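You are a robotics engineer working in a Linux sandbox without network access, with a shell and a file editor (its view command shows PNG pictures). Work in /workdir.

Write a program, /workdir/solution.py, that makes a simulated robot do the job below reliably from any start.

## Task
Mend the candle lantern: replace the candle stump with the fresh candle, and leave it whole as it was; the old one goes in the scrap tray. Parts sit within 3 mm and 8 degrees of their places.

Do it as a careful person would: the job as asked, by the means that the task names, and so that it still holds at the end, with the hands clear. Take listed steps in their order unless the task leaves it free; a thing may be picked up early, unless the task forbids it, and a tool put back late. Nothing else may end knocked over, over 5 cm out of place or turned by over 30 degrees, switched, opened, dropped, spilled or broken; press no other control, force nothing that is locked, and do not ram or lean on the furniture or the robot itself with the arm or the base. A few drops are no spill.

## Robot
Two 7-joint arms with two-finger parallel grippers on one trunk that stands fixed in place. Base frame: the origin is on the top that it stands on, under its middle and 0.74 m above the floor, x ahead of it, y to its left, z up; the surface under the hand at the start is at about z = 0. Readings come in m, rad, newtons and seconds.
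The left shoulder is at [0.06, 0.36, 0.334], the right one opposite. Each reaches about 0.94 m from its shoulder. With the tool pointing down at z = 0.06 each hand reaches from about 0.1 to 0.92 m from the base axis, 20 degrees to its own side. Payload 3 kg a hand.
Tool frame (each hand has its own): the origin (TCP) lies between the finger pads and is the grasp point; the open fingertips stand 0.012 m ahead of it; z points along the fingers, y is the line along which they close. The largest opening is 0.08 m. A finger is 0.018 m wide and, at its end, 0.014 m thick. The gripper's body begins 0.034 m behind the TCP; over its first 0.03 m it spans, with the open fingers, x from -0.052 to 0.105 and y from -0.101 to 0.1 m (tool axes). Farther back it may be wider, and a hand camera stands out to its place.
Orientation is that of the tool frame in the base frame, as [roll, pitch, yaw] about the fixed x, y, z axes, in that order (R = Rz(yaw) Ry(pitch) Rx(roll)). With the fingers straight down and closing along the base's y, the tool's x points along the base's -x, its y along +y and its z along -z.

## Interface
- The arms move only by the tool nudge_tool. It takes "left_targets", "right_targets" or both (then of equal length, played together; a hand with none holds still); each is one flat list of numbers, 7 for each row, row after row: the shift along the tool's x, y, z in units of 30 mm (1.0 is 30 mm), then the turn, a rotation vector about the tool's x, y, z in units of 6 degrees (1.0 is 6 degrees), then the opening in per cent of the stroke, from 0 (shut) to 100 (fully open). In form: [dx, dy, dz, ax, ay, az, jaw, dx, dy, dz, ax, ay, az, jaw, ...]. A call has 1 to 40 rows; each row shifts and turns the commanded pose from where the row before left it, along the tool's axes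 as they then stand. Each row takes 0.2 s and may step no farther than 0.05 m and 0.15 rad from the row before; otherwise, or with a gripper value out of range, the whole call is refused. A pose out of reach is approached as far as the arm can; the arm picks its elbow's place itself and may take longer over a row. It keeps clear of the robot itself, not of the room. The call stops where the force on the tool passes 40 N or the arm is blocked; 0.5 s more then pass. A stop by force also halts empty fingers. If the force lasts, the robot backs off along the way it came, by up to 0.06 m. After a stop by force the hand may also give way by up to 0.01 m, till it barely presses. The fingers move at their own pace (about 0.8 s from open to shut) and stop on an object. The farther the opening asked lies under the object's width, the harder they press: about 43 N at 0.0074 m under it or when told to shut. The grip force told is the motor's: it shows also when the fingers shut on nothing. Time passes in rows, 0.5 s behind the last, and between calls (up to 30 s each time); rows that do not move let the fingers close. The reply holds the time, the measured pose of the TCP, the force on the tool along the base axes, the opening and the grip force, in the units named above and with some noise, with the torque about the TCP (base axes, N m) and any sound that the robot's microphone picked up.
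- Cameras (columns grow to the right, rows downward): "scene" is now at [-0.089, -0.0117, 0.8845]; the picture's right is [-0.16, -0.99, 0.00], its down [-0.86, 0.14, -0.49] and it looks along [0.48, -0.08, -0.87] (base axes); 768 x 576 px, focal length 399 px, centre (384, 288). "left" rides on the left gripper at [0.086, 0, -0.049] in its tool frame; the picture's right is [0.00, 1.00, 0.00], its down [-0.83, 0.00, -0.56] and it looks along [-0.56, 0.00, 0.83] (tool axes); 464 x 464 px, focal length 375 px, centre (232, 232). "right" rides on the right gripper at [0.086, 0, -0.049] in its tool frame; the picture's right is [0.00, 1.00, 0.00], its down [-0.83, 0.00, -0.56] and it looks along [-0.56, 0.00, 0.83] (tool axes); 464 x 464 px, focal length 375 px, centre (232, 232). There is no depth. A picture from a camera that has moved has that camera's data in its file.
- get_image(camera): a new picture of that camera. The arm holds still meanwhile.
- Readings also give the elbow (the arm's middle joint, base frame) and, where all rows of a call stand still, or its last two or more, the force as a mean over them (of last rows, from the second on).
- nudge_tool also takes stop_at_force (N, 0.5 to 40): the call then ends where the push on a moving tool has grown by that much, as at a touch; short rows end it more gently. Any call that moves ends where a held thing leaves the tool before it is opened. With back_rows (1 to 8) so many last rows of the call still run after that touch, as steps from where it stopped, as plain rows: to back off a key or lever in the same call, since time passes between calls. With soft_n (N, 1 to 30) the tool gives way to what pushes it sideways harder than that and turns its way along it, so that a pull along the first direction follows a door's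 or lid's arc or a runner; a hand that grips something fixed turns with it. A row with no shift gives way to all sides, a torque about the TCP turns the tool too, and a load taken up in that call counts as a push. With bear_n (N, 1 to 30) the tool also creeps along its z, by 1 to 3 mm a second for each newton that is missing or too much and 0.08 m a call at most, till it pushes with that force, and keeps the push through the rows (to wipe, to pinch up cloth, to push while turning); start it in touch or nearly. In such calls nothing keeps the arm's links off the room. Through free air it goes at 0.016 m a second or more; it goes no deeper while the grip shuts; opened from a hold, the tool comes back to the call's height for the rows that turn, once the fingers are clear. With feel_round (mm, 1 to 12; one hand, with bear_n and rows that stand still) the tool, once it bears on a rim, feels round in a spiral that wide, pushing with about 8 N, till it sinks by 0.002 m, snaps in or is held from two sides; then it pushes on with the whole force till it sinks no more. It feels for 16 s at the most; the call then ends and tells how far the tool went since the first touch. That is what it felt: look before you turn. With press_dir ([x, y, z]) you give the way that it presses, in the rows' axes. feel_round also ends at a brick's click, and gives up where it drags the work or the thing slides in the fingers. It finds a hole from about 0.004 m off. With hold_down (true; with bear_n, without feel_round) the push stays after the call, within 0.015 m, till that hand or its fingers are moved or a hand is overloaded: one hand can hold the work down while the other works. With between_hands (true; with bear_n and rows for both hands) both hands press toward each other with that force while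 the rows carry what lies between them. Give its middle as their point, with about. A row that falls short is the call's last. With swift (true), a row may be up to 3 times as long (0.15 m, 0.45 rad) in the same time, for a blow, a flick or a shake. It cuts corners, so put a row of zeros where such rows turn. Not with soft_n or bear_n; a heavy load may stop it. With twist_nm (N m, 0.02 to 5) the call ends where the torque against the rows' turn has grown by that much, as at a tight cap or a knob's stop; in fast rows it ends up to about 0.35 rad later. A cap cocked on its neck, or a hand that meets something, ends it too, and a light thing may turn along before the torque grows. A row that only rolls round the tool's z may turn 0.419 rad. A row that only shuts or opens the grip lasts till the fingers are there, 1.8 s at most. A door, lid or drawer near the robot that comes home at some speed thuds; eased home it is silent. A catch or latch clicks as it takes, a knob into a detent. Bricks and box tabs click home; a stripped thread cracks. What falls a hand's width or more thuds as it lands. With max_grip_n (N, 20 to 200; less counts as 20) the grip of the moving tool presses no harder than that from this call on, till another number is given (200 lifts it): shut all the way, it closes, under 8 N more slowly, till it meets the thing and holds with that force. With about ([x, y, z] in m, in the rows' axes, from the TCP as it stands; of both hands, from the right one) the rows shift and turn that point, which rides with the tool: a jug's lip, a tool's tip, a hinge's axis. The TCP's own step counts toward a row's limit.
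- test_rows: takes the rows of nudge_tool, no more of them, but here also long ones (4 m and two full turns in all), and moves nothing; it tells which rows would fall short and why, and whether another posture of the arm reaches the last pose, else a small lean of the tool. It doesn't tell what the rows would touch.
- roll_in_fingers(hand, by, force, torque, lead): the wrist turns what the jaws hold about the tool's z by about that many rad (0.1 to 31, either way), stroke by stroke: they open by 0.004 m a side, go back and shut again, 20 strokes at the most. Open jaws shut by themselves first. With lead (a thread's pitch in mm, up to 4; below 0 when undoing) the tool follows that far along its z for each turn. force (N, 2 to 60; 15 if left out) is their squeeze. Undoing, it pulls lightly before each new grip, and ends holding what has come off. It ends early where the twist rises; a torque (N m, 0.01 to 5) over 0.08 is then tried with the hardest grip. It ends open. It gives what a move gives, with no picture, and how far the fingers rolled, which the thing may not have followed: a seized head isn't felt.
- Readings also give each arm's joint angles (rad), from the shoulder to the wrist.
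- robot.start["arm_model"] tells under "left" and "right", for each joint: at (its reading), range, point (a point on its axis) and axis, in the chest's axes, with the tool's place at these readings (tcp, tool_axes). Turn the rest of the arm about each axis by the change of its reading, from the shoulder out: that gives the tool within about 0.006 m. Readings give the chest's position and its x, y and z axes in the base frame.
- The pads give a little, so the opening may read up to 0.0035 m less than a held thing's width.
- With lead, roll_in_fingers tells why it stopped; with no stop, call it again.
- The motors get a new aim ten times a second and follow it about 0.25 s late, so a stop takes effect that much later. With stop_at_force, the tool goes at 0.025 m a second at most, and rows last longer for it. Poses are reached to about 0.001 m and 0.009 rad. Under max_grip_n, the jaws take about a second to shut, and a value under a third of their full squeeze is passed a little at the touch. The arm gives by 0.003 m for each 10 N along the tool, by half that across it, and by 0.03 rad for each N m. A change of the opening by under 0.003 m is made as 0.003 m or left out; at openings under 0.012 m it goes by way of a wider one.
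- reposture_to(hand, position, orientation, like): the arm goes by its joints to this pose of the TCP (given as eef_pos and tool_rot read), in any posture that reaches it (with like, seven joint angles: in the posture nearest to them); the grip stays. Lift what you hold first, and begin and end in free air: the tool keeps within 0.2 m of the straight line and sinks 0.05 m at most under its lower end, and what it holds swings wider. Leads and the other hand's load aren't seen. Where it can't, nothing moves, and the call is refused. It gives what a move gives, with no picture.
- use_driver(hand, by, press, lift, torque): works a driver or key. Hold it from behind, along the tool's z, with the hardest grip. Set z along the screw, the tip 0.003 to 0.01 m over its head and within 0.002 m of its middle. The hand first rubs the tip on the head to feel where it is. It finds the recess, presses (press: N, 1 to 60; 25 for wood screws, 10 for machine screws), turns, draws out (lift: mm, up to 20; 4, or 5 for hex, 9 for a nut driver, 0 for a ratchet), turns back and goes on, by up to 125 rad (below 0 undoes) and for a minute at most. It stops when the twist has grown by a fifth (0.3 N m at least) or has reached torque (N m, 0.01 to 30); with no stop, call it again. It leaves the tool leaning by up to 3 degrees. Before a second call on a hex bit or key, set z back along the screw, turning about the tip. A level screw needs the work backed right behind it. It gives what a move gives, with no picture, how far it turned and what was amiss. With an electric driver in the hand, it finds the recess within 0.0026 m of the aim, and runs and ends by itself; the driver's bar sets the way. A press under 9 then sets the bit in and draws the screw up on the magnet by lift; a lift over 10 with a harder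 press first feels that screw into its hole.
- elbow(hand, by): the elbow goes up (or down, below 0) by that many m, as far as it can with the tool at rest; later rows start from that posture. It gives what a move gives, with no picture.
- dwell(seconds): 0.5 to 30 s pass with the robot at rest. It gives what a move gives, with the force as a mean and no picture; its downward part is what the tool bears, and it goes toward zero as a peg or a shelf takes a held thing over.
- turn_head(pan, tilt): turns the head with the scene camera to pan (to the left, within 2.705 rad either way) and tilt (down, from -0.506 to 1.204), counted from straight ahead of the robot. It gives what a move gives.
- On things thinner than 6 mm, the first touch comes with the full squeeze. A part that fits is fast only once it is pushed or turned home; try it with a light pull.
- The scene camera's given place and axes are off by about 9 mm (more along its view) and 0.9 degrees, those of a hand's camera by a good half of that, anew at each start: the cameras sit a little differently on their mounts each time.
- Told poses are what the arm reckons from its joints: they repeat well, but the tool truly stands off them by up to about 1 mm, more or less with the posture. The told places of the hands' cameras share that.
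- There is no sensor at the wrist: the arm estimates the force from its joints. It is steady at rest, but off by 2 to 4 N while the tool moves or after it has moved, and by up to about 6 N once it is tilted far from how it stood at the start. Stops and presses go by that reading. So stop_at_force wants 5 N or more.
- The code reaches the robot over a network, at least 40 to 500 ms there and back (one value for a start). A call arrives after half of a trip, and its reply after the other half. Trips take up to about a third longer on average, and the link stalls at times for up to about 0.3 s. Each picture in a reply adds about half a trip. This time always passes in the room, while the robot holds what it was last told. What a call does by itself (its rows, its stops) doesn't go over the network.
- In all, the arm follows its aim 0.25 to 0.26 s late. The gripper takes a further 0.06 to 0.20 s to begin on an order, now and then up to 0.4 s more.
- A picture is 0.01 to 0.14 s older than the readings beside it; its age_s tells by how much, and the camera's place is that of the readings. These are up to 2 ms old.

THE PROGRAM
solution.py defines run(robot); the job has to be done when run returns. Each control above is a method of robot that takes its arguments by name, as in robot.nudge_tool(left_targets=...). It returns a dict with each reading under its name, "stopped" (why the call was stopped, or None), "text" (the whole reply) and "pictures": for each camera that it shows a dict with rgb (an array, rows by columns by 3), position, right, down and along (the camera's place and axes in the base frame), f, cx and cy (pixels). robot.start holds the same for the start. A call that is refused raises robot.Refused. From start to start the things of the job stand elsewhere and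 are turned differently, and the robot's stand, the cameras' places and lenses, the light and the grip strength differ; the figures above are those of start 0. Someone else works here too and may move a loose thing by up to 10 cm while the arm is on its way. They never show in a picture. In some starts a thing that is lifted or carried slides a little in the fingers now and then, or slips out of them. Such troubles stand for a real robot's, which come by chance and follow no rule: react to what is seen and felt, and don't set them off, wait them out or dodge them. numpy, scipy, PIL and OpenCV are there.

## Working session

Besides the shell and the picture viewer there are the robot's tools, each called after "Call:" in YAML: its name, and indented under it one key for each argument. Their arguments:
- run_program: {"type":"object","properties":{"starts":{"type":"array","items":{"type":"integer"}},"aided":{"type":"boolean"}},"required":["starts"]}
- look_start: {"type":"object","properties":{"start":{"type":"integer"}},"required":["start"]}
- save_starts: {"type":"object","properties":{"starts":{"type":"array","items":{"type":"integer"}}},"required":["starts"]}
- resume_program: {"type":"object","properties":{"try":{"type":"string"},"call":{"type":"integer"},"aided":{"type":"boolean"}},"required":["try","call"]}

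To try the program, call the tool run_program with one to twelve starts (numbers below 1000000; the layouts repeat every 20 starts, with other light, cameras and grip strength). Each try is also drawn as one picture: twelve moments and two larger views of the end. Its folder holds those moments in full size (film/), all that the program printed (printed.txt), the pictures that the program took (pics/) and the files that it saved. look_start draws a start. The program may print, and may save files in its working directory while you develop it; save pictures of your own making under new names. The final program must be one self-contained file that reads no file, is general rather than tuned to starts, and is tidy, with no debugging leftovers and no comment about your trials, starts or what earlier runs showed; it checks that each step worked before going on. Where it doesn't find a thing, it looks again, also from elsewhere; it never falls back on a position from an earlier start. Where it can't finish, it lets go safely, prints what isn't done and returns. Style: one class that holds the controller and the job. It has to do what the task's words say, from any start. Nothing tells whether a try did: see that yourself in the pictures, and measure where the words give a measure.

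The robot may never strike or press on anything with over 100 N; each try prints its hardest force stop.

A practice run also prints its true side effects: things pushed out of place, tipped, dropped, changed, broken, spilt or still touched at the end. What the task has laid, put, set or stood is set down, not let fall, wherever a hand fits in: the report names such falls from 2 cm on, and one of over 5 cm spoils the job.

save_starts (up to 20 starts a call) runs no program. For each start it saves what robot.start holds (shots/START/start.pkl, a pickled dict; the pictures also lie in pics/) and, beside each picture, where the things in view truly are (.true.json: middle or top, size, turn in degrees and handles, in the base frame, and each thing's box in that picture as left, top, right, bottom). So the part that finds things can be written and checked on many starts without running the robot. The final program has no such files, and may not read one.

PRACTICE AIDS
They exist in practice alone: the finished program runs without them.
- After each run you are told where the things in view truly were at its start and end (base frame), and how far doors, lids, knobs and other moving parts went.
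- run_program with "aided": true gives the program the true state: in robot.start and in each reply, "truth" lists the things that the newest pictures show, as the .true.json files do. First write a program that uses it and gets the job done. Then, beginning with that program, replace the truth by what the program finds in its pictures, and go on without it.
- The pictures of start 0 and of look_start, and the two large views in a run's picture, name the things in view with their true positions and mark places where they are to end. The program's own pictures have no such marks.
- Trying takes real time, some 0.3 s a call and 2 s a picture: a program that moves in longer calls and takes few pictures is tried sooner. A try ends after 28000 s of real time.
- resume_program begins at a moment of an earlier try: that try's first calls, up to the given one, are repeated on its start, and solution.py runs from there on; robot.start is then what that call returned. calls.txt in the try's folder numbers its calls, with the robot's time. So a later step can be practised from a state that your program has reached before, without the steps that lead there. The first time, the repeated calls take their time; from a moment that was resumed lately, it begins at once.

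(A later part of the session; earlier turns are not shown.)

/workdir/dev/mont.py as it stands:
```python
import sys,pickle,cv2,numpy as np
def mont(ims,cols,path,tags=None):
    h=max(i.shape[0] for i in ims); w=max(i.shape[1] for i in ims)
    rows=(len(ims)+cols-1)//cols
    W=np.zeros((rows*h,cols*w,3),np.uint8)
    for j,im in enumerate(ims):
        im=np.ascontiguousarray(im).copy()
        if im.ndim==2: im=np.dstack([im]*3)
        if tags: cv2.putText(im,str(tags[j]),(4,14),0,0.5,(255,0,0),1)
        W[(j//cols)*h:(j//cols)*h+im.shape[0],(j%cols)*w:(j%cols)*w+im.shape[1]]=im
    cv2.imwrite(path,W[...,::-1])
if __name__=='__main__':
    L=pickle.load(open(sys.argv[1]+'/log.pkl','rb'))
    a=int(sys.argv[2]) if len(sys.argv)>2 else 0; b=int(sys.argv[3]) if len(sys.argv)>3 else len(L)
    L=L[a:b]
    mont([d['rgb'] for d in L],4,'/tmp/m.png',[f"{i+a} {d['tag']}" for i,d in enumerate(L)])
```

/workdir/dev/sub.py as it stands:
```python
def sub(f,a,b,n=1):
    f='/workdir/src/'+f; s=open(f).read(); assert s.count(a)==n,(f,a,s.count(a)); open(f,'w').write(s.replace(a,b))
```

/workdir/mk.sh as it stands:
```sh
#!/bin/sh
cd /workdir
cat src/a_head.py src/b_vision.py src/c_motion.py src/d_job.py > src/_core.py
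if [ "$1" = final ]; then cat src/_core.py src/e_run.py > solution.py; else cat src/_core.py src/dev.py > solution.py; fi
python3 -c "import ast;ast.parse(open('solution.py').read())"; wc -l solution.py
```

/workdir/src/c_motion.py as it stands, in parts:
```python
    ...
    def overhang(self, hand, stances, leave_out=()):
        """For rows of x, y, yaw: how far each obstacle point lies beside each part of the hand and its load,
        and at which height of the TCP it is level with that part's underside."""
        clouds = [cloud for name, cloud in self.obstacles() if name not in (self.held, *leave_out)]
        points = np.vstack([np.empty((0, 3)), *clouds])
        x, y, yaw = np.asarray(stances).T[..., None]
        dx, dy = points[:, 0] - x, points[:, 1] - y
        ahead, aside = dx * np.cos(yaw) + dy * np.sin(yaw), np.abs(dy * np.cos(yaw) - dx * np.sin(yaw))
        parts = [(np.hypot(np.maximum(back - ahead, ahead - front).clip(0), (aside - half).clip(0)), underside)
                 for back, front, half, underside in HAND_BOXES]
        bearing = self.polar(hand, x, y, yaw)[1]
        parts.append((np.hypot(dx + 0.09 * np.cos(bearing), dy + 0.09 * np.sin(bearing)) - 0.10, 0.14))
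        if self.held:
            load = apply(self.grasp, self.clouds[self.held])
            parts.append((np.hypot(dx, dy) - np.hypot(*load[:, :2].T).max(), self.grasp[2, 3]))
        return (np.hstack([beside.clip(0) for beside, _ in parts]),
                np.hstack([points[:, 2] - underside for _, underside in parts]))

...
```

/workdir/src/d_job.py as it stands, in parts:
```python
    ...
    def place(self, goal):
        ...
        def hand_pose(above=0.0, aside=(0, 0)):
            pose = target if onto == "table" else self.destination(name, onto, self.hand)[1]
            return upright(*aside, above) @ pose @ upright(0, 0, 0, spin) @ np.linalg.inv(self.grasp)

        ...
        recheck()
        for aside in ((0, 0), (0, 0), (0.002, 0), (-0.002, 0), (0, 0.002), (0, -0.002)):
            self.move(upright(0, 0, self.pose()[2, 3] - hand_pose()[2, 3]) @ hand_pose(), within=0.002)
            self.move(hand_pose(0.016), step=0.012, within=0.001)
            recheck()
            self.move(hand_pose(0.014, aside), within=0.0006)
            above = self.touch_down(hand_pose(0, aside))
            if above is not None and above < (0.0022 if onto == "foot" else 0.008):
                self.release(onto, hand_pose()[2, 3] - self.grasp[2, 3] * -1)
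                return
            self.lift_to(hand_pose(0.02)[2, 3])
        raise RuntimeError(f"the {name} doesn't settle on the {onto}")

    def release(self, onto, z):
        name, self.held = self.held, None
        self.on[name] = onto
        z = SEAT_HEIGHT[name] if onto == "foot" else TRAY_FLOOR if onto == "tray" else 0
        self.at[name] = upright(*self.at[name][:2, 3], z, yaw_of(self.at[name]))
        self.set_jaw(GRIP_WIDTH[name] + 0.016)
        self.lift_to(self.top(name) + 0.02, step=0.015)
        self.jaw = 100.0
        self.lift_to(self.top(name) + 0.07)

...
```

```bash
cd /workdir && python3 - <<'E'
import sys; sys.path.insert(0,'dev')
from sub import sub
sub('c_motion.py',"""        parts.append((np.hypot(dx + 0.09 * np.cos(bearing), dy + 0.09 * np.sin(bearing)) - 0.10, 0.14))
""","""        parts.append((np.hypot(dx + 0.088 * np.cos(bearing), dy + 0.088 * np.sin(bearing)) - 0.07, 0.14))
""")
E
./mk.sh && cd dev && time python3 plan.py
```

```text
943 solution.py
0 cap>tab r 46/51 h206 | chi>tab r 46/54 h89 | stu>tra l 43/20 h41 | can>foo l 42/44 h46 | chi>foo r 46/54 h95 | cap>foo r 42/55 h213
1 cap>tab l 45/53 h206 | chi>tab l 46/52 h89 | stu>tra l 40/17 h41 | can>foo r 14/44 h46 | chi>foo r 27/55 h95 | cap>foo l 44/55 h213
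2 cap>tab l 45/48 h206 | chi>tab l 46/55 h89 | stu>tra l 41/36 h41 | can>foo r 38/42 h46 | chi>foo l 46/54 h95 | cap>foo l 38/55 h213
3 cap>tab r 46/51 h206 | chi>tab r 45/53 h89 | stu>tab r 40/36 h40 | stu>tra l 19/36 h41 | can>foo r 43/41 h46 | chi>foo r 46/54 h95 | cap>foo r 41/55 h213
4 cap>tab l 46/39 h206 | chi>tab l 46/54 h89 | stu>tra l 41/17 h41 | can>foo l 41/44 h46 | chi>foo l 46/55 h95 | cap>foo l 37/55 h213
5 cap>tab l 45/47 h206 | chi>tab l 46/54 h89 | stu>tra l 46/36 h41 | can>foo r 40/45 h46 | chi>foo l 45/55 h95 | cap>foo l 46/54 h213
6 cap>tab l 44/42 h206 | chi>tab l 46/54 h89 | stu>tra l 44/36 h41 | can>foo r 42/45 h46 | chi>foo l 46/54 h95 | cap>foo l 32/54 h213
7 cap>tab l 46/47 h206 | chi>tab l 46/53 h89 | stu>tra l 44/36 h41 | can>foo l 38/45 h46 | chi>foo l 44/55 h95 | cap>foo l 37/56 h213
8 cap>tab r 46/51 h206 | chi>tab r 46/54 h89 | stu>tra r 40/16 h41 | can>foo r 45/45 h46 | chi>foo r 46/54 h95 | cap>foo r 41/55 h213
9 cap>tab l 46/43 h206 | chi>tab l 46/53 h89 | stu>tra l 35/36 h41 | can>foo l 39/43 h46 | chi>foo l 43/56 h95 | cap>foo l 33/56 h213
10 cap>tab l 40/49 h206 | chi>tab l 40/54 h89 | stu>tra l 37/14 h41 | can>foo l 42/37 h46 | chi>foo l 46/48 h95 | cap>foo l 41/50 h213
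11 cap>tab l 45/48 h206 | chi>tab l 46/55 h89 | stu>tra l 38/36 h41 | can>foo r 40/41 h46 | chi>foo l 46/55 h95 | cap>foo l 40/53 h213
12 cap>tab l 45/48 h206 | chi>tab l 46/53 h89 | stu>tra l 45/36 h41 | can>foo l 41/46 h46 | chi>foo l 46/54 h95 | cap>foo l 38/55 h213
13 cap>tab l 46/34 h206 | chi>tab l 46/54 h89 | stu>tra l 40/20 h41 | can>foo r 43/41 h46 | chi>foo l 46/54 h95 | cap>foo l 24/56 h213
14 cap>tab l 41/49 h206 | chi>tab l 41/46 h89 | stu>tra l 28/36 h41 | can>foo l 41/35 h46 | chi>foo l 46/51 h95 | cap>foo l 39/51 h213
15 cap>tab l 46/53 h206 | chi>tab l 45/56 h89 | stu>tra l 43/14 h41 | can>foo r 24/41 h46 | chi>foo r 41/52 h95 | cap>foo r 24/52 h213
16 cap>tab r 46/53 h206 | chi>tab r 46/54 h89 | stu>tab r 43/37 h40 | stu>tra l 22/36 h41 | can>foo r 38/44 h46 | chi>foo r 46/54 h95 | cap>foo r 45/55 h213
17 cap>tab l 43/40 h206 | chi>tab l 46/54 h89 | stu>tra l 45/36 h41 | can>foo l 45/45 h46 | chi>foo l 44/56 h95 | cap>foo l 30/53 h213
18 cap>tab r 35/41 h206 | chi>tab r 35/53 h89 | stu>tra r 32/16 h67 | can>foo r 39/32 h46 | chi>foo r 43/45 h95 | cap>foo r 39/45 h213
19 cap>tab l 43/46 h206 | chi>tab l 46/54 h89 | stu>tra l 24/36 h41 | can>foo r 39/45 h46 | chi>foo l 46/54 h95 | cap>foo l 36/53 h213
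real	0m8.247s
user	0m8.233s
sys	0m0.200s
```

View /tmp/m.png

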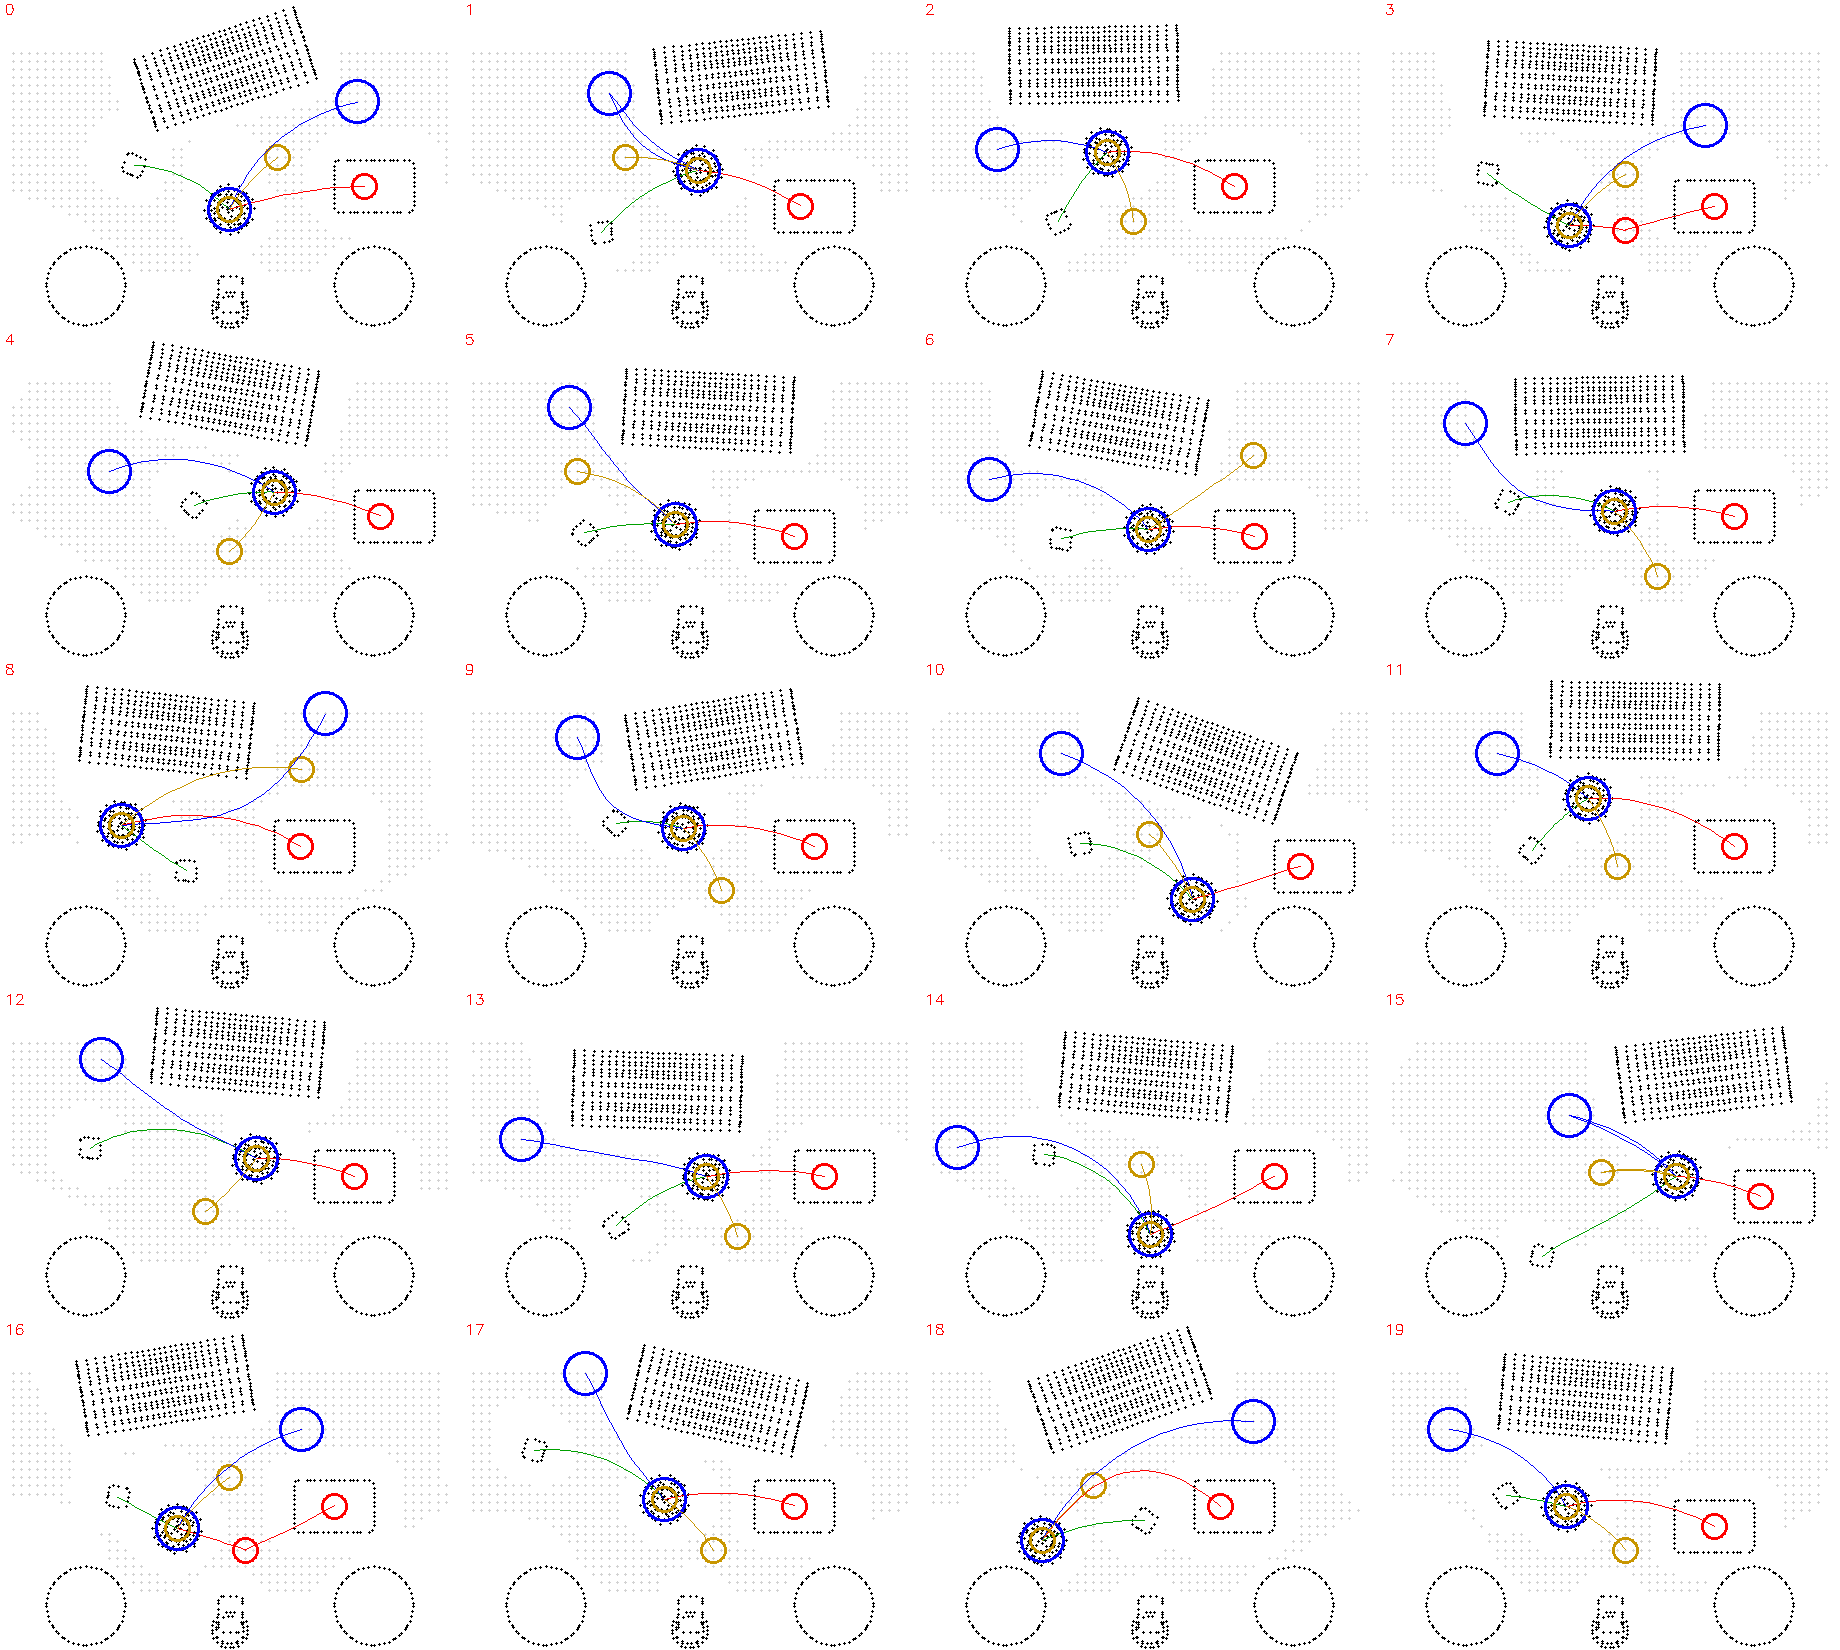

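```bash
cd /workdir && python3 - <<'E'
import sys; sys.path.insert(0,'dev')
from sub import sub
sub('d_job.py',"self.release(onto, hand_pose()[2, 3] - self.grasp[2, 3] * -1)","self.release(onto)")
sub('d_job.py',"def release(self, onto, z):","def release(self, onto):")
E
./mk.sh
```

```text
943 solution.py
```

Call:
run_program:
  starts: [0,4]
  aided: true

```text
start 0: the program ran to its end; ended at 412 s after 197 calls; force stops 0; side effects: none; picture: runs/009_start0/film.png
truly, at the start (base frame, m): lantern foot middle [0.251, 0.001, 0.013], turned -43.0 degrees; fresh candle middle [0.362, 0.239, 0.032], turned 156.0 degrees; glass chimney middle [0.251, 0.001, 0.104], turned -43.0 degrees; smoke cap middle [0.251, 0.001, 0.209], turned -43.0 degrees; candle stump middle [0.251, 0.001, 0.045], turned -43.0 degrees; scrap tray top [0.31, -0.36, 0.004], turned -90.0 degrees; leaflet middle [0.604, 0.012, 0.133], turned -72.0 degrees
truly, at the end (base frame, m): lantern foot middle [0.251, 0.001, 0.013], turned -43.0 degrees; fresh candle middle [0.362, 0.239, 0.032], turned 156.0 degrees; candle stump middle [0.196, -0.144, 0.029], turned -29.0 degrees; scrap tray top [0.31, -0.36, 0.004], turned -90.0 degrees
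err [1.6 1.  2.5] yaw -1.0 tilt 0.5/1 gap 0.0569
   [157] ['recheck', 'place'] spot tray True [0.48] err [ 1.   1.3 -9. ] yaw -0.1 tilt 0.0/0 z=0.104
   [160] held stump [0.71] d=[ 0.4 -0.   0.3] err [1.8 0.2 2.2] yaw -0.9 tilt 0.1/1 gap 0.0569
   [160] ['recheck', 'place'] spot tray False [0.01, 0.08, 0.0, 0.0, 0.19] err [ 1.   1.3 -9. ] yaw -0.1 tilt 0.0/0 z=0.046
stump to tray: lost sight of the tray
   [163] ['look_round'] spot tray True [0.74] err [ 0.8  1.1 -9. ] yaw 0.0 tilt 0.0/0 z=0.319
   [165] held stump [0.64] d=[-0.3 -0.  -0.1] err [1.3 1.1 2.6] yaw -0.9 tilt 0.2/1 gap 0.0569
   [165] ['recheck', 'place'] spot tray True [0.46] err [ 0.6  1.5 -9. ] yaw -0.0 tilt 0.0/0 z=0.089
   [168] held stump [0.68] d=[0.3 0.  0.1] err [1.6 0.4 1.5] yaw -0.3 tilt 0.3/1 gap 0.0569
   [168] ['recheck', 'place'] spot tray False [0.07, 0.04, 0.01, 0.0, 0.17] err [ 0.6  1.5 -9. ] yaw -0.0 tilt 0.0/0 z=0.045
stump to tray: lost sight of the tray
   [171] ['look_round'] spot tray True [0.74] err [ 0.9  1.3 -9. ] yaw 0.1 tilt 0.0/0 z=0.321
   [173] held stump [0.62] d=[-0.4  0.  -0.1] err [2.1 0.9 2.6] yaw -0.6 tilt 0.1/1 gap 0.0569
   [173] ['recheck', 'place'] spot tray True [0.42, 0.65, 0.31, 0.53, 0.47] err [35.7 36.4 -9. ] yaw -0.1 tilt 0.0/0 z=0.090
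stump to tray: the tray has moved by 0.049 m
   [175] ['look_round'] spot tray True [0.31, 0.66, 0.65, 0.3, 0.23] err [ 0.7  0.1 -9. ] yaw -0.1 tilt 0.0/0 z=0.320
   [177] held stump [0.7] d=[ 0.1 -0.  -1. ] err [ 0.6 -0.2  1.8] yaw -1.0 tilt 0.7/1 gap 0.0569
   [177] ['recheck', 'place'] spot tray True [0.46] err [ 0.9  1.2 -9. ] yaw -0.1 tilt 0.0/0 z=0.104
   [180] held stump [0.7] d=[ 0.3 -0.   0.5] err [1.4 0.3 1.5] yaw -0.9 tilt 0.5/1 gap 0.0569
   [180] ['recheck', 'place'] spot tray False [0.03, 0.06, 0.0, 0.0, 0.11] err [ 0.9  1.2 -9. ] yaw -0.1 tilt 0.0/0 z=0.047
stump to tray: lost sight of the tray
Stopped: couldn't bring the stump to the tray. Not done: stump to tray, candle to foot, chimney to foot, cap to foot
   [184] held stump [0.66] d=[ 0.6  0.  -0.7] err [-0.5  1.5  1.2] yaw -0.1 tilt 1.1/0 gap 0.0569
   [187] held stump [0.66] d=[0.5 0.  0.5] err [-0.   1.1  1.6] yaw -0.7 tilt 1.2/2 gap 0.0569
   [192] t=405.1 STOP stopped in row 12 (left hand): the force on the tool changed by as much as was asked; the commanded pose now lies on the row's line, as far along as the tool got z 0.0275 gap 0.0569
   [192] touch 1.1 at [ 197.  -142.8   26.4] xy off [-0.1 -0.1]
END calls 196 pics 53 t 412.1 real 163

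start 4: the program ran to its end; ended at 346 s after 176 calls; force stops 0; side effects: none; picture: runs/009_start4/film.png
truly, at the start (base frame, m): lantern foot middle [0.37, -0.111, 0.013], turned -42.0 degrees; fresh candle middle [0.337, 0.09, 0.032], turned 134.0 degrees; glass chimney middle [0.37, -0.111, 0.104], turned -42.0 degrees; smoke cap middle [0.37, -0.111, 0.209], turned -42.0 degrees; candle stump middle [0.37, -0.111, 0.045], turned -42.0 degrees; scrap tray top [0.31, -0.41, 0.004], turned -90.0 degrees; leaflet middle [0.617, 0.0, 0.133], turned -100.0 degrees; scrap tray middle [0.31, -0.41, 0.013], turned -90.0 degrees
truly, at the end (base frame, m): lantern foot middle [0.37, -0.111, 0.013], turned -42.0 degrees; fresh candle middle [0.37, -0.11, 0.048], turned -131.0 degrees; glass chimney middle [0.371, -0.111, 0.104], turned -44.0 degrees; smoke cap middle [0.371, -0.112, 0.209], turned -44.0 degrees; candle stump middle [0.312, -0.375, 0.033], turned -135.0 degrees; scrap tray top [0.31, -0.41, 0.004], turned -90.0 degrees; leaflet middle [0.617, 0.0, 0.133], turned -100.0 degrees
e [0.56] err [ 0.9  0.8 -0.5] yaw 41.9 tilt 0.0/0 z=0.225
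   [134] ['pick', 'pick'] spot chimney True [0.52] err [ 0.6  1.2 -0.5] yaw 41.9 tilt 0.0/0 z=0.157
   [137] picked chimney left gap 0.0537 [  -0.1    0.  -156.6] q [ 0.9 -0.3 -0.8  2.8 -0.4  0.6 -0.6]
   [139] held chimney [0.66] d=[0.9 0.  1.7] err [ 0.2 -0.6  1.5] yaw 41.9 tilt 0.4/0 gap 0.0537
   [139] ['recheck', 'place'] spot foot True [0.71] err [ 0.9  0.  -0.5] yaw -1.2 tilt 0.0/0 z=0.251
   [142] held chimney [0.75] d=[-0.2  0.  -0.4] err [-0.3 -0.6  1.1] yaw 42.5 tilt 0.3/1 gap 0.0537
   [142] ['recheck', 'place'] spot foot True [0.49] err [ 0.6  0.  -0.5] yaw -1.2 tilt 0.0/0 z=0.187
   [145] t=299.6 STOP stopped in row 13 (left hand): the force on the tool changed by as much as was asked; the commanded pose now lies on the row's line, as far along as the tool got z 0.1728 gap 0.0537
   [145] touch 1.5 at [ 370.3 -110.9  171.3] xy off [0.2 0.3]
   [149] ['is_set'] spot foot True [0.52] err [ 1.  -0.1 -0.5] yaw -1.2 tilt 0.0/0 z=0.261
   [149] ['is_set'] spot chimney True [0.74] err [ 0.3  0.6 -0.5] yaw 41.9 tilt 0.0/0 z=0.261
== cap -> foot call 149 t=303.9 real 104
   [151] ['look_round', 'find'] spot cap True [0.87] err [ 1.4 -1.4  0. ] yaw 42.1 tilt 0.0/0 z=0.320
   [154] ['pick', 'pick'] spot cap True [0.86] err [-0.1 -1.1  0. ] yaw 42.1 tilt 0.0/0 z=0.102
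   [157] ['pick', 'pick'] spot cap True [0.67] err [ 0. -2.  0.] yaw 42.1 tilt 0.0/0 z=0.049
   [160] picked cap left gap 0.0151 [  0.3   0.  -48.5] q [ 1.4  0.2 -0.2  2.7  0.2  0.3 -0.3]
   [162] held cap [0.63] d=[ 0.3  0.  -0.4] err [ 0.1 -1.9 -0.1] yaw 41.9 tilt 0.4/0 gap 0.0151
   [162] ['recheck', 'place'] spot foot True [0.5] err [ 1.1 -0.1 -0.5] yaw -1.2 tilt 0.0/0 z=0.261
   [165] held cap [0.54] d=[ 0.6 -0.  -0.3] err [-0.  -1.7 -0.1] yaw 42.4 tilt 0.7/0 gap 0.0151
   [165] ['recheck', 'place'] spot foot True [0.5] err [ 1.2 -0.2 -0.5] yaw -1.2 tilt 0.0/0 z=0.248
   [170] t=338.5 STOP stopped in row 13 (left hand): the force on the tool changed by as much as was asked; the commanded pose now lies on the row's line, as far along as the tool got z 0.2319 gap 0.0151
   [170] touch -0.3 at [ 371.6 -109.6  232.2] xy off [-0.3 -0.9]
   [174] ['is_set'] spot foot True [0.53] err [ 1.2 -0.3 -0.5] yaw -1.2 tilt 0.0/0 z=0.305
   [174] ['is_set'] spot cap True [0.93] err [ 1.1 -0.4  0. ] yaw 42.0 tilt 0.0/0 z=0.305
The lantern is whole again with the fresh candle; the stump is in the scrap tray.
END calls 176 pics 43 t 346.2 real 119
```

```bash
cd /workdir && cut -c1-200 runs/009_start4/printed.txt; echo; head -60 runs/009_start0/printed.txt | cut -c1-200
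```

```text
   survey {'foot': (array([ 386.5, -126. ]), 'err [ 16.5 -15.   -0.5] yaw 42.0 tilt 0.0/0'), 'candle': (array([346.1,  81.1]), 'err [ 9.1 -8.9 -0. ] yaw 2.3 tilt 0.0/0'), 'tray': (array([ 313.8, -423.
== cap -> table call 9 t=30.0 real 14
   mount left [ 1.8 -1.4  2.2 -5.  -2.6 -7.9] worst 0.7555082579267758 ['err [ 1.6 -0.4 -0.5] yaw 42.0 tilt 0.0/0', 'err [ 1.1 -0.5  0. ] yaw 42.0 tilt 0.0/0']
   [25] ['look_round', 'find'] spot foot True [0.6] err [ 1.2 -1.  -0.5] yaw 42.0 tilt 0.0/0 z=0.333
   [25] ['look_round', 'find'] spot cap True [0.89] err [ 0.8 -1.5  0. ] yaw 42.0 tilt 0.0/0 z=0.333
   [28] ['pick', 'pick'] spot cap True [0.88] err [ 1.1 -0.4  0. ] yaw 42.0 tilt 0.0/0 z=0.285
   [31] ['pick', 'pick'] spot cap True [0.81] err [ 1.8 -0.5  0. ] yaw 42.0 tilt 0.0/0 z=0.231
   [34] picked cap left gap 0.0151 [  0.8   0.  -48.3] q [ 0.8  0.1  0.2  2.1 -0.   0.9  1. ]
   [36] held cap [0.63] d=[1. 0. 0.] err [ 1.3  0.5 -1.1] yaw 42.0 tilt 0.1/0 gap 0.0151
   [39] held cap [0.62] d=[-2.6  0.  -1.1] err [ 1.5 -0.7 -1.5] yaw 42.0 tilt 4.2/0 gap 0.0151
   [42] t=113.6 STOP stopped in row 12 (left hand): the force on the tool changed by as much as was asked; the commanded pose now lies on the row's line, as far along as the tool got z 0.0488 gap 0.01
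   [42] touch -0.5 at [222.5  -5.4  49.3] xy off [ 0.  -0.6]
   [46] ['is_set'] spot cap True [0.89] err [ 0.1 -1.3  0. ] yaw 42.1 tilt 0.0/0 z=0.122
== chimney -> table call 46 t=118.6 real 38
   [48] ['look_round', 'find'] spot foot True [0.55] err [ 1.3 -1.3 -0.5] yaw 42.0 tilt 0.0/0 z=0.321
   [51] ['pick', 'pick'] spot foot True [0.51] err [ 1.5  0.1 -0.5] yaw 42.0 tilt 0.0/0 z=0.241
   [54] ['pick', 'pick'] spot foot True [0.48] err [ 1.1 -0.1 -0.5] yaw 42.0 tilt 0.0/0 z=0.173
   [57] picked chimney left gap 0.0537 [  -0.4    0.  -156.6] q [ 1.2  0.2 -0.2  2.2  0.1  0.8 -0.9]
   [59] held chimney [0.55] d=[-1.3  0.   0.8] err [ 1.4 -0.3  1.5] yaw 42.1 tilt 1.9/0 gap 0.0537
   [62] held chimney [0.55] d=[ 0.8  0.  -3. ] err [ 1.2 -1.9 -2.4] yaw 41.9 tilt 0.2/2 gap 0.0537
   [67] t=156.6 STOP stopped in row 12 (left hand): the force on the tool changed by as much as was asked; the commanded pose now lies on the row's line, as far along as the tool got z 0.158 gap 0.053
   [67] touch -0.7 at [425.3 298.7 158.7] xy off [ 0.6 -0.4]
   [71] ['is_set'] spot chimney True [0.59] err [ 1.1  0.4 -0.5] yaw 41.9 tilt 0.0/0 z=0.245
== stump -> tray call 71 t=160.9 real 54
   [73] ['look_round', 'find'] spot foot True [0.93] err [ 1.4 -0.5 -0.5] yaw 0.7 tilt 0.0/0 z=0.321
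   [76] ['pick', 'pick'] spot foot True [0.91] err [ 0.1  0.  -0.5] yaw 0.1 tilt 0.0/0 z=0.124
   [79] ['pick', 'pick'] spot foot True [0.43, 0.43, 0.4, 0.41, 0.4] err [-0.4  0.1 -0.5] yaw -0.3 tilt 0.0/0 z=0.043
   [82] picked stump left gap 0.0571 [ -0.1   0.  -26.8] q [ 1.1  0.5 -0.1  2.2  0.1  0.5  0.2]
   [85] held stump [0.58] d=[-0.3  0.   0.6] err [1.2 0.7 1.2] yaw 0.3 tilt 1.0/0 gap 0.0571
   [85] ['recheck', 'place'] spot tray True [0.25, 0.48, 0.46, 0.44, 0.36] err [-32.7  35.5  -9. ] yaw 0.0 tilt 0.0/0 z=0.091
stump to tray: the tray has moved by 0.041 m
   [87] ['look_round'] spot tray True [0.23, 0.76, 0.76, 0.33, 0.32] err [ 1.8 -0.1 -9. ] yaw -0.1 tilt 0.0/0 z=0.321
   [89] held stump [0.64] d=[ 0.   0.  -0.9] err [ 0.8 -0.7  0.6] yaw -0.2 tilt 0.3/1 gap 0.0571
   [89] ['recheck', 'place'] spot tray True [0.61] err [ 2.5  0.5 -9. ] yaw 0.0 tilt 0.0/0 z=0.091
   [92] held stump [0.56] d=[0.1 0.  1. ] err [0.6 0.4 0.6] yaw -0.2 tilt 0.3/1 gap 0.0571
   [92] ['recheck', 'place'] spot tray True [0.74] err [ 2.6  0.6 -9. ] yaw -0.1 tilt 0.0/0 z=0.047
   [97] t=214.9 STOP stopped in row 13 (left hand): the force on the tool changed by as much as was asked; the commanded pose now lies on the row's line, as far along as the tool got z 0.0318 gap 0.05
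   [97] touch 1.6 at [ 312.8 -374.2   30.2] xy off [ 0.3 -0.6]
   [101] ['is_set'] spot stump True [0.63] err [ 0.5 -1.4  0. ] yaw 0.4 tilt 0.0/0 z=0.131
== candle -> foot call 101 t=219.5 real 77
   [103] ['look_round', 'find'] spot candle True [0.63] err [ 0.1  0.1 -0. ] yaw -1.6 tilt 0.0/0 z=0.318
   [106] ['pick', 'pick'] spot candle True [0.46] err [ 0.6 -1.3 -0. ] yaw 0.6 tilt 0.0/0 z=0.114
   [109] ['pick', 'pick'] spot candle True [0.74] err [ 0.7 -1.1 -0. ] yaw 0.1 tilt 0.0/0 z=0.038
   [113] picked candle left gap 0.05 [ -0.1   0.  -37.8] q [ 0.9  0.2 -0.1  2.7  0.1  0.2 -1.7]
   [115] held candle [0.61] d=[ 0.2 -0.  -0.8] err [-0.2 -0.5 -0.3] yaw -0.5 tilt 0.2/0 gap 0.05
   [115] ['recheck', 'place'] spot foot True [0.85] err [ 0.1 -0.2 -0.5] yaw -0.1 tilt 0.0/0 z=0.114
   [118] held candle [0.79] d=[-0.3  0.   1.6] err [-0.5 -0.   0.2] yaw -0.0 tilt 1.3/0 gap 0.05
   [118] ['recheck', 'place'] spot foot True [0.88] err [-0.3  0.1 -0.5] yaw 0.2 tilt 0.0/0 z=0.070
   [121] t=257.6 STOP stopped in row 11 (left hand): the force on the tool changed by as much as was asked; the commanded pose now lies on the row's line, as far along as the tool got z 0.0548 gap 0.0
   [121] touch 1.7 at [ 370.3 -111.3   53.1] xy off [0.4 0.1]
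   [125] ['is_set'] spot foot True [0.78] err [ 0.3  0.  -0.5] yaw -1.2 tilt 0.0/0 z=0.150
   [125] ['is_set'] spot candle True [0.6] err [-1.2  0.7 -0. ] yaw -0.2 tilt 0.0/0 z=0.150
== chimney -> foot call 125 t=262.1 real 90
   [127] ['look_round', 'find'] spot chimney True [0.62] err [ 1.8  0.5 -0.5] yaw 41.9 tilt 0.0/0 z=0.318
   [130] ['pick', 'pick'] spot chimney True [0.56] err [ 0.9  0.8 -0.5] yaw 41.9 tilt 0.0/0 z=0.225
   [134] ['pick', 'pick'] spot chimney True [0.52] err [ 0.6  1.2 -0.5] yaw 41.9 tilt 0.0/0 z=0.157
   [137] picked chimney left gap 0.0537 [  -0.1    0.  -156.6] q [ 0.9 -0.3 -0.8  2.8 -0.4  0.6 -0.6]
   [139] held chimney [0.66] d=[0.9 0.  1.7] err [ 0.2 -0.6  1.5] yaw 41.9 tilt 0.4/0 gap 0.0537
   [139] ['recheck', 'place'] spot foot True [0.71] err [ 0.9  0.  -0.5] yaw -1.2 tilt 0.0/0 z=0.251
   [142] held chimney [0.75] d=[-0.2  0.  -0.4] err [-0.3 -0.6  1.1] yaw 42.5 tilt 0.3/1 gap 0.0537
   [142] ['recheck', 'place'] spot foot True [0.49] err [ 0.6  0.  -0.5] yaw -1.2 tilt 0.0/0 z=0.187
   [145] t=299.6 STOP stopped in row 13 (left hand): the force on the tool changed by as much as was asked; the commanded pose now lies on the row's line, as far along as the tool got z 0.1728 gap 0.0
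   [145] touch 1.5 at [ 370.3 -110.9  171.3] xy off [0.2 0.3]
   [149] ['is_set'] spot foot True [0.52] err [ 1.  -0.1 -0.5] yaw -1.2 tilt 0.0/0 z=0.261
   [149] ['is_set'] spot chimney True [0.74] err [ 0.3  0.6 -0.5] yaw 41.9 tilt 0.0/0 z=0.261
== cap -> foot call 149 t=303.9 real 104
   [151] ['look_round', 'find'] spot cap True [0.87] err [ 1.4 -1.4  0. ] yaw 42.1 tilt 0.0/0 z=0.320
   [154] ['pick', 'pick'] spot cap True [0.86] err [-0.1 -1.1  0. ] yaw 42.1 tilt 0.0/0 z=0.102
   [157] ['pick', 'pick'] spot cap True [0.67] err [ 0. -2.  0.] yaw 42.1 tilt 0.0/0 z=0.049
   [160] picked cap left gap 0.0151 [  0.3   0.  -48.5] q [ 1.4  0.2 -0.2  2.7  0.2  0.3 -0.3]
   [162] held cap [0.63] d=[ 0.3  0.  -0.4] err [ 0.1 -1.9 -0.1] yaw 41.9 tilt 0.4/0 gap 0.0151
   [162] ['recheck', 'place'] spot foot True [0.5] err [ 1.1 -0.1 -0.5] yaw -1.2 tilt 0.0/0 z=0.261
   [165] held cap [0.54] d=[ 0.6 -0.  -0.3] err [-0.  -1.7 -0.1] yaw 42.4 tilt 0.7/0 gap 0.0151
   [165] ['recheck', 'place'] spot foot True [0.5] err [ 1.2 -0.2 -0.5] yaw -1.2 tilt 0.0/0 z=0.248
   [170] t=338.5 STOP stopped in row 13 (left hand): the force on the tool changed by as much as was asked; the commanded pose now lies on the row's line, as far along as the tool got z 0.2319 gap 0.0
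   [170] touch -0.3 at [ 371.6 -109.6  232.2] xy off [-0.3 -0.9]
   [174] ['is_set'] spot foot True [0.53] err [ 1.2 -0.3 -0.5] yaw -1.2 tilt 0.0/0 z=0.305
   [174] ['is_set'] spot cap True [0.93] err [ 1.1 -0.4  0. ] yaw 42.0 tilt 0.0/0 z=0.305
The lantern is whole again with the fresh candle; the stump is in the scrap tray.
END calls 176 pics 43 t 346.2 real 119

   survey {'foot': (array([254.9,   5.1]), 'err [ 3.9  4.1 -0.5] yaw 43.0 tilt 0.0/0'), 'candle': (array([366.6, 247. ]), 'err [ 4.6  8.  -0. ] yaw 0.1 tilt 0.0/0'), 'tray': (array([ 314. , -359.1]), 
== cap -> table call 7 t=23.8 real 14
   mount left [  4.1  -6.4 -10.   -7.5   4.7   5.4] worst 0.5589194534050327 ['err [ 0.5  0.6 -0.5] yaw 43.0 tilt 0.0/0', 'err [-0.1  0.3  0. ] yaw 43.0 tilt 0.0/0']
   [23] ['look_round', 'find'] spot foot True [0.68] err [-0.2 -0.2 -0.5] yaw 43.0 tilt 0.0/0 z=0.332
   [23] ['look_round', 'find'] spot cap True [0.83] err [-0.6 -0.4  0. ] yaw 43.0 tilt 0.0/0 z=0.332
   mount right [ 7.  -4.5 -3.1 -0.9  1.8 15.5] worst 0.7540376915506629 ['err [ 0.4  0.5 -0.5] yaw 43.0 tilt 0.0/0', 'err [0.  0.4 0. ] yaw 43.0 tilt 0.0/0']
   [41] ['look_round', 'find'] spot foot True [0.76] err [ 0.7  0.9 -0.5] yaw 43.0 tilt 0.0/0 z=0.333
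   [41] ['look_round', 'find'] spot cap True [0.85] err [-0.1  1.2  0. ] yaw 43.0 tilt 0.0/0 z=0.333
   [44] ['pick', 'pick'] spot cap True [0.89] err [0.1 0.6 0. ] yaw 43.0 tilt 0.0/0 z=0.285
   [47] ['pick', 'pick'] spot cap True [0.71] err [-0.3  1.7  0. ] yaw 43.0 tilt 0.0/0 z=0.232
   [50] picked cap right gap 0.0148 [ -0.1   0.  -48.9] q [ 0.8 -0.3  0.3  2.6  0.1  0.8 -1.1]
   [52] held cap [0.59] d=[-3.7 -0.   5.2] err [ 1.1 -1.7  5.3] yaw 43.0 tilt 1.0/0 gap 0.0148
   [55] held cap [0.54] d=[-0.6 -0.  -0.9] err [ 0.7 -1.2  4.4] yaw 43.0 tilt 2.4/1 gap 0.0148
   [60] t=156.8 STOP stopped in row 8 (right hand): the force on the tool changed by as much as was asked; the commanded pose now lies on the row's line, as far along as the tool got z 0.05 gap 0.0148
   [61] t=158.3 STOP stopped in row 3 (right hand): the force on the tool changed by as much as was asked; the commanded pose now lies on the row's line, as far along as the tool got z 0.0496 gap 0.01
   [61] touch 4.9 at [ 395.7 -102.    44.7] xy off [ 0.  -0.1]
   [65] ['is_set'] spot cap True [0.88] err [0.7 0.6 0. ] yaw 44.0 tilt 0.0/0 z=0.122
== chimney -> table call 65 t=162.6 real 52
   [67] ['look_round', 'find'] spot foot True [0.81] err [ 0.5  0.6 -0.5] yaw 43.0 tilt 0.0/0 z=0.320
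   [70] ['pick', 'pick'] spot foot True [0.79] err [ 0.8 -0.3 -0.5] yaw 43.0 tilt 0.0/0 z=0.241
   [73] ['pick', 'pick'] spot foot True [0.78] err [ 0.5 -0.2 -0.5] yaw 43.0 tilt 0.0/0 z=0.173
   [76] picked chimney right gap 0.053 [   0.4    0.  -156.6] q [ 0.6 -0.2  0.5  2.7  0.1  0.6 -0.9]
   [78] held chimney [0.27, 0.24, 0.24, 0.26, 0.19] d=[0. 0. 0.] err [ 1.1 -0.3  0. ] yaw 42.1 tilt 0.1/0 gap 0.053
   [81] held chimney [0.38, 0.33, 0.36, 0.38, 0.3] d=[ 1.  -0.   1.6] err [0.6 1.6 0.9] yaw 42.1 tilt 0.5/0 gap 0.053
   [86] t=196.9 STOP stopped in row 12 (right hand): the force on the tool changed by as much as was asked; the commanded pose now lies on the row's line, as far along as the tool got z 0.1571 gap 0.0
   [86] touch 2.1 at [ 516.6 -325.9  155. ] xy off [0.5 0.3]
   [90] ['is_set'] spot chimney False [0.34, 0.33, 0.1, 0.18, 0.06] err [ 1.1  1.7 -0.5] yaw 42.7 tilt 0.0/0 z=0.245
chimney to table: lost sight of the chimney
   [93] ['look_round', 'find'] spot chimney True [0.42, 0.42, 0.31, 0.32, 0.32] err [ 0.9  1.  -0.5] yaw 42.7 tilt 0.0/0 z=0.320
   [96] ['pick', 'pick'] spot chimney True [0.62] err [ 1.   1.2 -0.5] yaw 42.7 tilt 0.0/0 z=0.225
   [99] ['pick', 'pick'] spot chimney True [0.36, 0.37, 0.21, 0.2, 0.14] err [ 3.   1.2 -0.5] yaw 42.7 tilt 0.0/0 z=0.157
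   [102] picked chimney right gap 0.0538 [  -0.8    0.  -156.9] q [ 0.1  0.   0.   2.5  0.   0.6 -0.7]
   [104] held chimney [0.37, 0.16, 0.31, 0.12, 0.28] d=[0. 0. 0.] err [ 1.6  1.7 -0.4] yaw 42.7 tilt 0.0/0 gap 0.0538
   [108] held chimney [0.44, 0.29, 0.31, 0.29, 0.2] d=[0. 0. 0.] err [ 1.1  1.9 -0.4] yaw 42.7 tilt 0.0/0 gap 0.0538
   [111] t=230.6 STOP stopped in row 12 (right hand): the force on the tool changed by as much as was asked; the commanded pose now lies on the row's line, as far along as the tool got z 0.1571 gap 0.
   [111] touch 0.2 at [ 517.1 -323.4  156.9] xy off [-0.2 -0. ]
   [115] ['is_set'] spot chimney True [0.58] err [ 0.5  1.2 -0.5] yaw 42.7 tilt 0.0/0 z=0.245
== stump -> tray call 115 t=234.6 real 78
   [117] ['look_round', 'find'] spot foot True [0.93] err [ 0.5  0.5 -0.5] yaw 3.6 tilt 0.0/0 z=0.320
   [125] ['look_round', 'find'] spot foot True [0.93] err [ 0.3  0.1 -0.5] yaw 0.7 tilt 0.0/0 z=0.322
   [128] ['pick', 'pick'] spot foot True [0.68] err [ 0.3  0.8 -0.5] yaw -0.4 tilt 0.0/0 z=0.123
   [131] ['pick', 'pick'] spot foot True [0.53] err [ 0.4  1.  -0.5] yaw -0.4 tilt 0.0/0 z=0.043
   [134] picked stump left gap 0.0569 [  0.1   0.  -27.1] q [ 1.1  0.2 -0.   2.7  0.   0.2 -1.2]
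   [137] held stump [0.63] d=[0.1 0.  1.6] err [1.  1.3 2.4] yaw -0.8 tilt 2.3/0 gap 0.0569
   [137] ['recheck', 'place'] spot tray True [0.15, 0.36, 0.24, 0.66, 0.52] err [35.9 36.7 -9. ] yaw -0.0 tilt 0.0/0 z=0.091
stump to tray: the tray has moved by 0.053 m
   [139] ['look_round'] spot tray True [0.3, 0.69, 0.67, 0.69, 0.33] err [ 0.5  0.  -9. ] yaw -0.0 tilt 0.0/0 z=0.320
   [141] held stump [0.66] d=[ 0.3  0.  -2.9] err [-0.4 -1.  -0.4] yaw -1.0 tilt 5.2/2 gap 0.0569
   [141] ['recheck', 'place'] spot tray True [0.39, 0.57, 0.31, 0.38, 0.35] err [35.6 36.  -9. ] yaw -0.1 tilt 0.0/0 z=0.103
stump to tray: the tray has moved by 0.050 m
   [143] ['look_round'] spot tray True [0.33, 0.67, 0.68, 0.34, 0.24] err [ 0.1  0.1 -9. ] yaw -0.1 tilt 0.0/0 z=0.320
   [145] held stump [0.64] d=[ 0.3  0.  -0.9] err [-1.3 -1.4 -0.6] yaw -0.6 tilt 0.4/3 gap 0.0569
   [145] ['recheck', 'place'] spot tray True [0.5] err [ 0.8  1.2 -9. ] yaw -0.0 tilt 0.0/0 z=0.105
   [148] held stump [0.67] d=[-1.2  0.   2.9] err [1.  0.5 1.1] yaw -0.9 tilt 2.2/3 gap 0.0569
   [148] ['recheck', 'place'] spot tray False [0.02, 0.06, 0.0, 0.01, 0.1] err [ 0.8  1.2 -9. ] yaw -0.0 tilt 0.0/0 z=0.049
stump to tray: lost sight of the tray
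   [151] ['look_round'] spot tray True [0.76] err [ 0.8  1.1 -9. ] yaw 0.0 tilt 0.0/0 z=0.320
   [153] held stump [0.62] d=[-0.8  0.   0.2] err [ 1.5 -0.2  1.9] yaw -0.1 tilt 0.1/1 gap 0.0569
   [153] ['recheck', 'place'] spot tray True [0.42, 0.65, 0.3, 0.49, 0.52] err [35.8 36.2 -9. ] yaw -0.1 tilt 0.0/0 z=0.091
stump to tray: the tray has moved by 0.050 m
```

View /workdir/runs/009_start4/film.png

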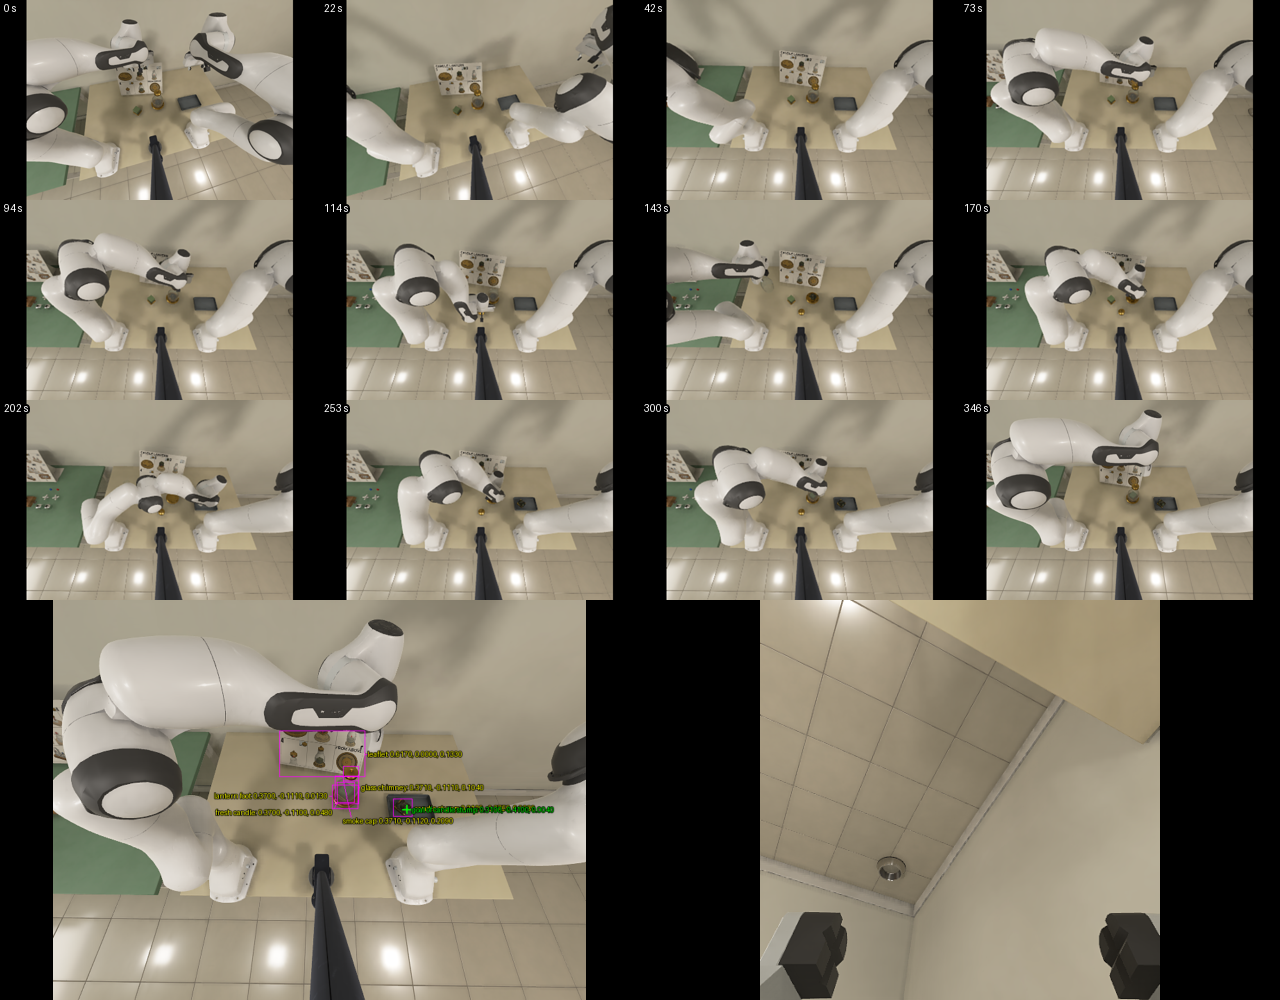

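```bash
cd /workdir && python3 dev/lg.py runs/009_start0 47 150
```

```text
(no output)
```

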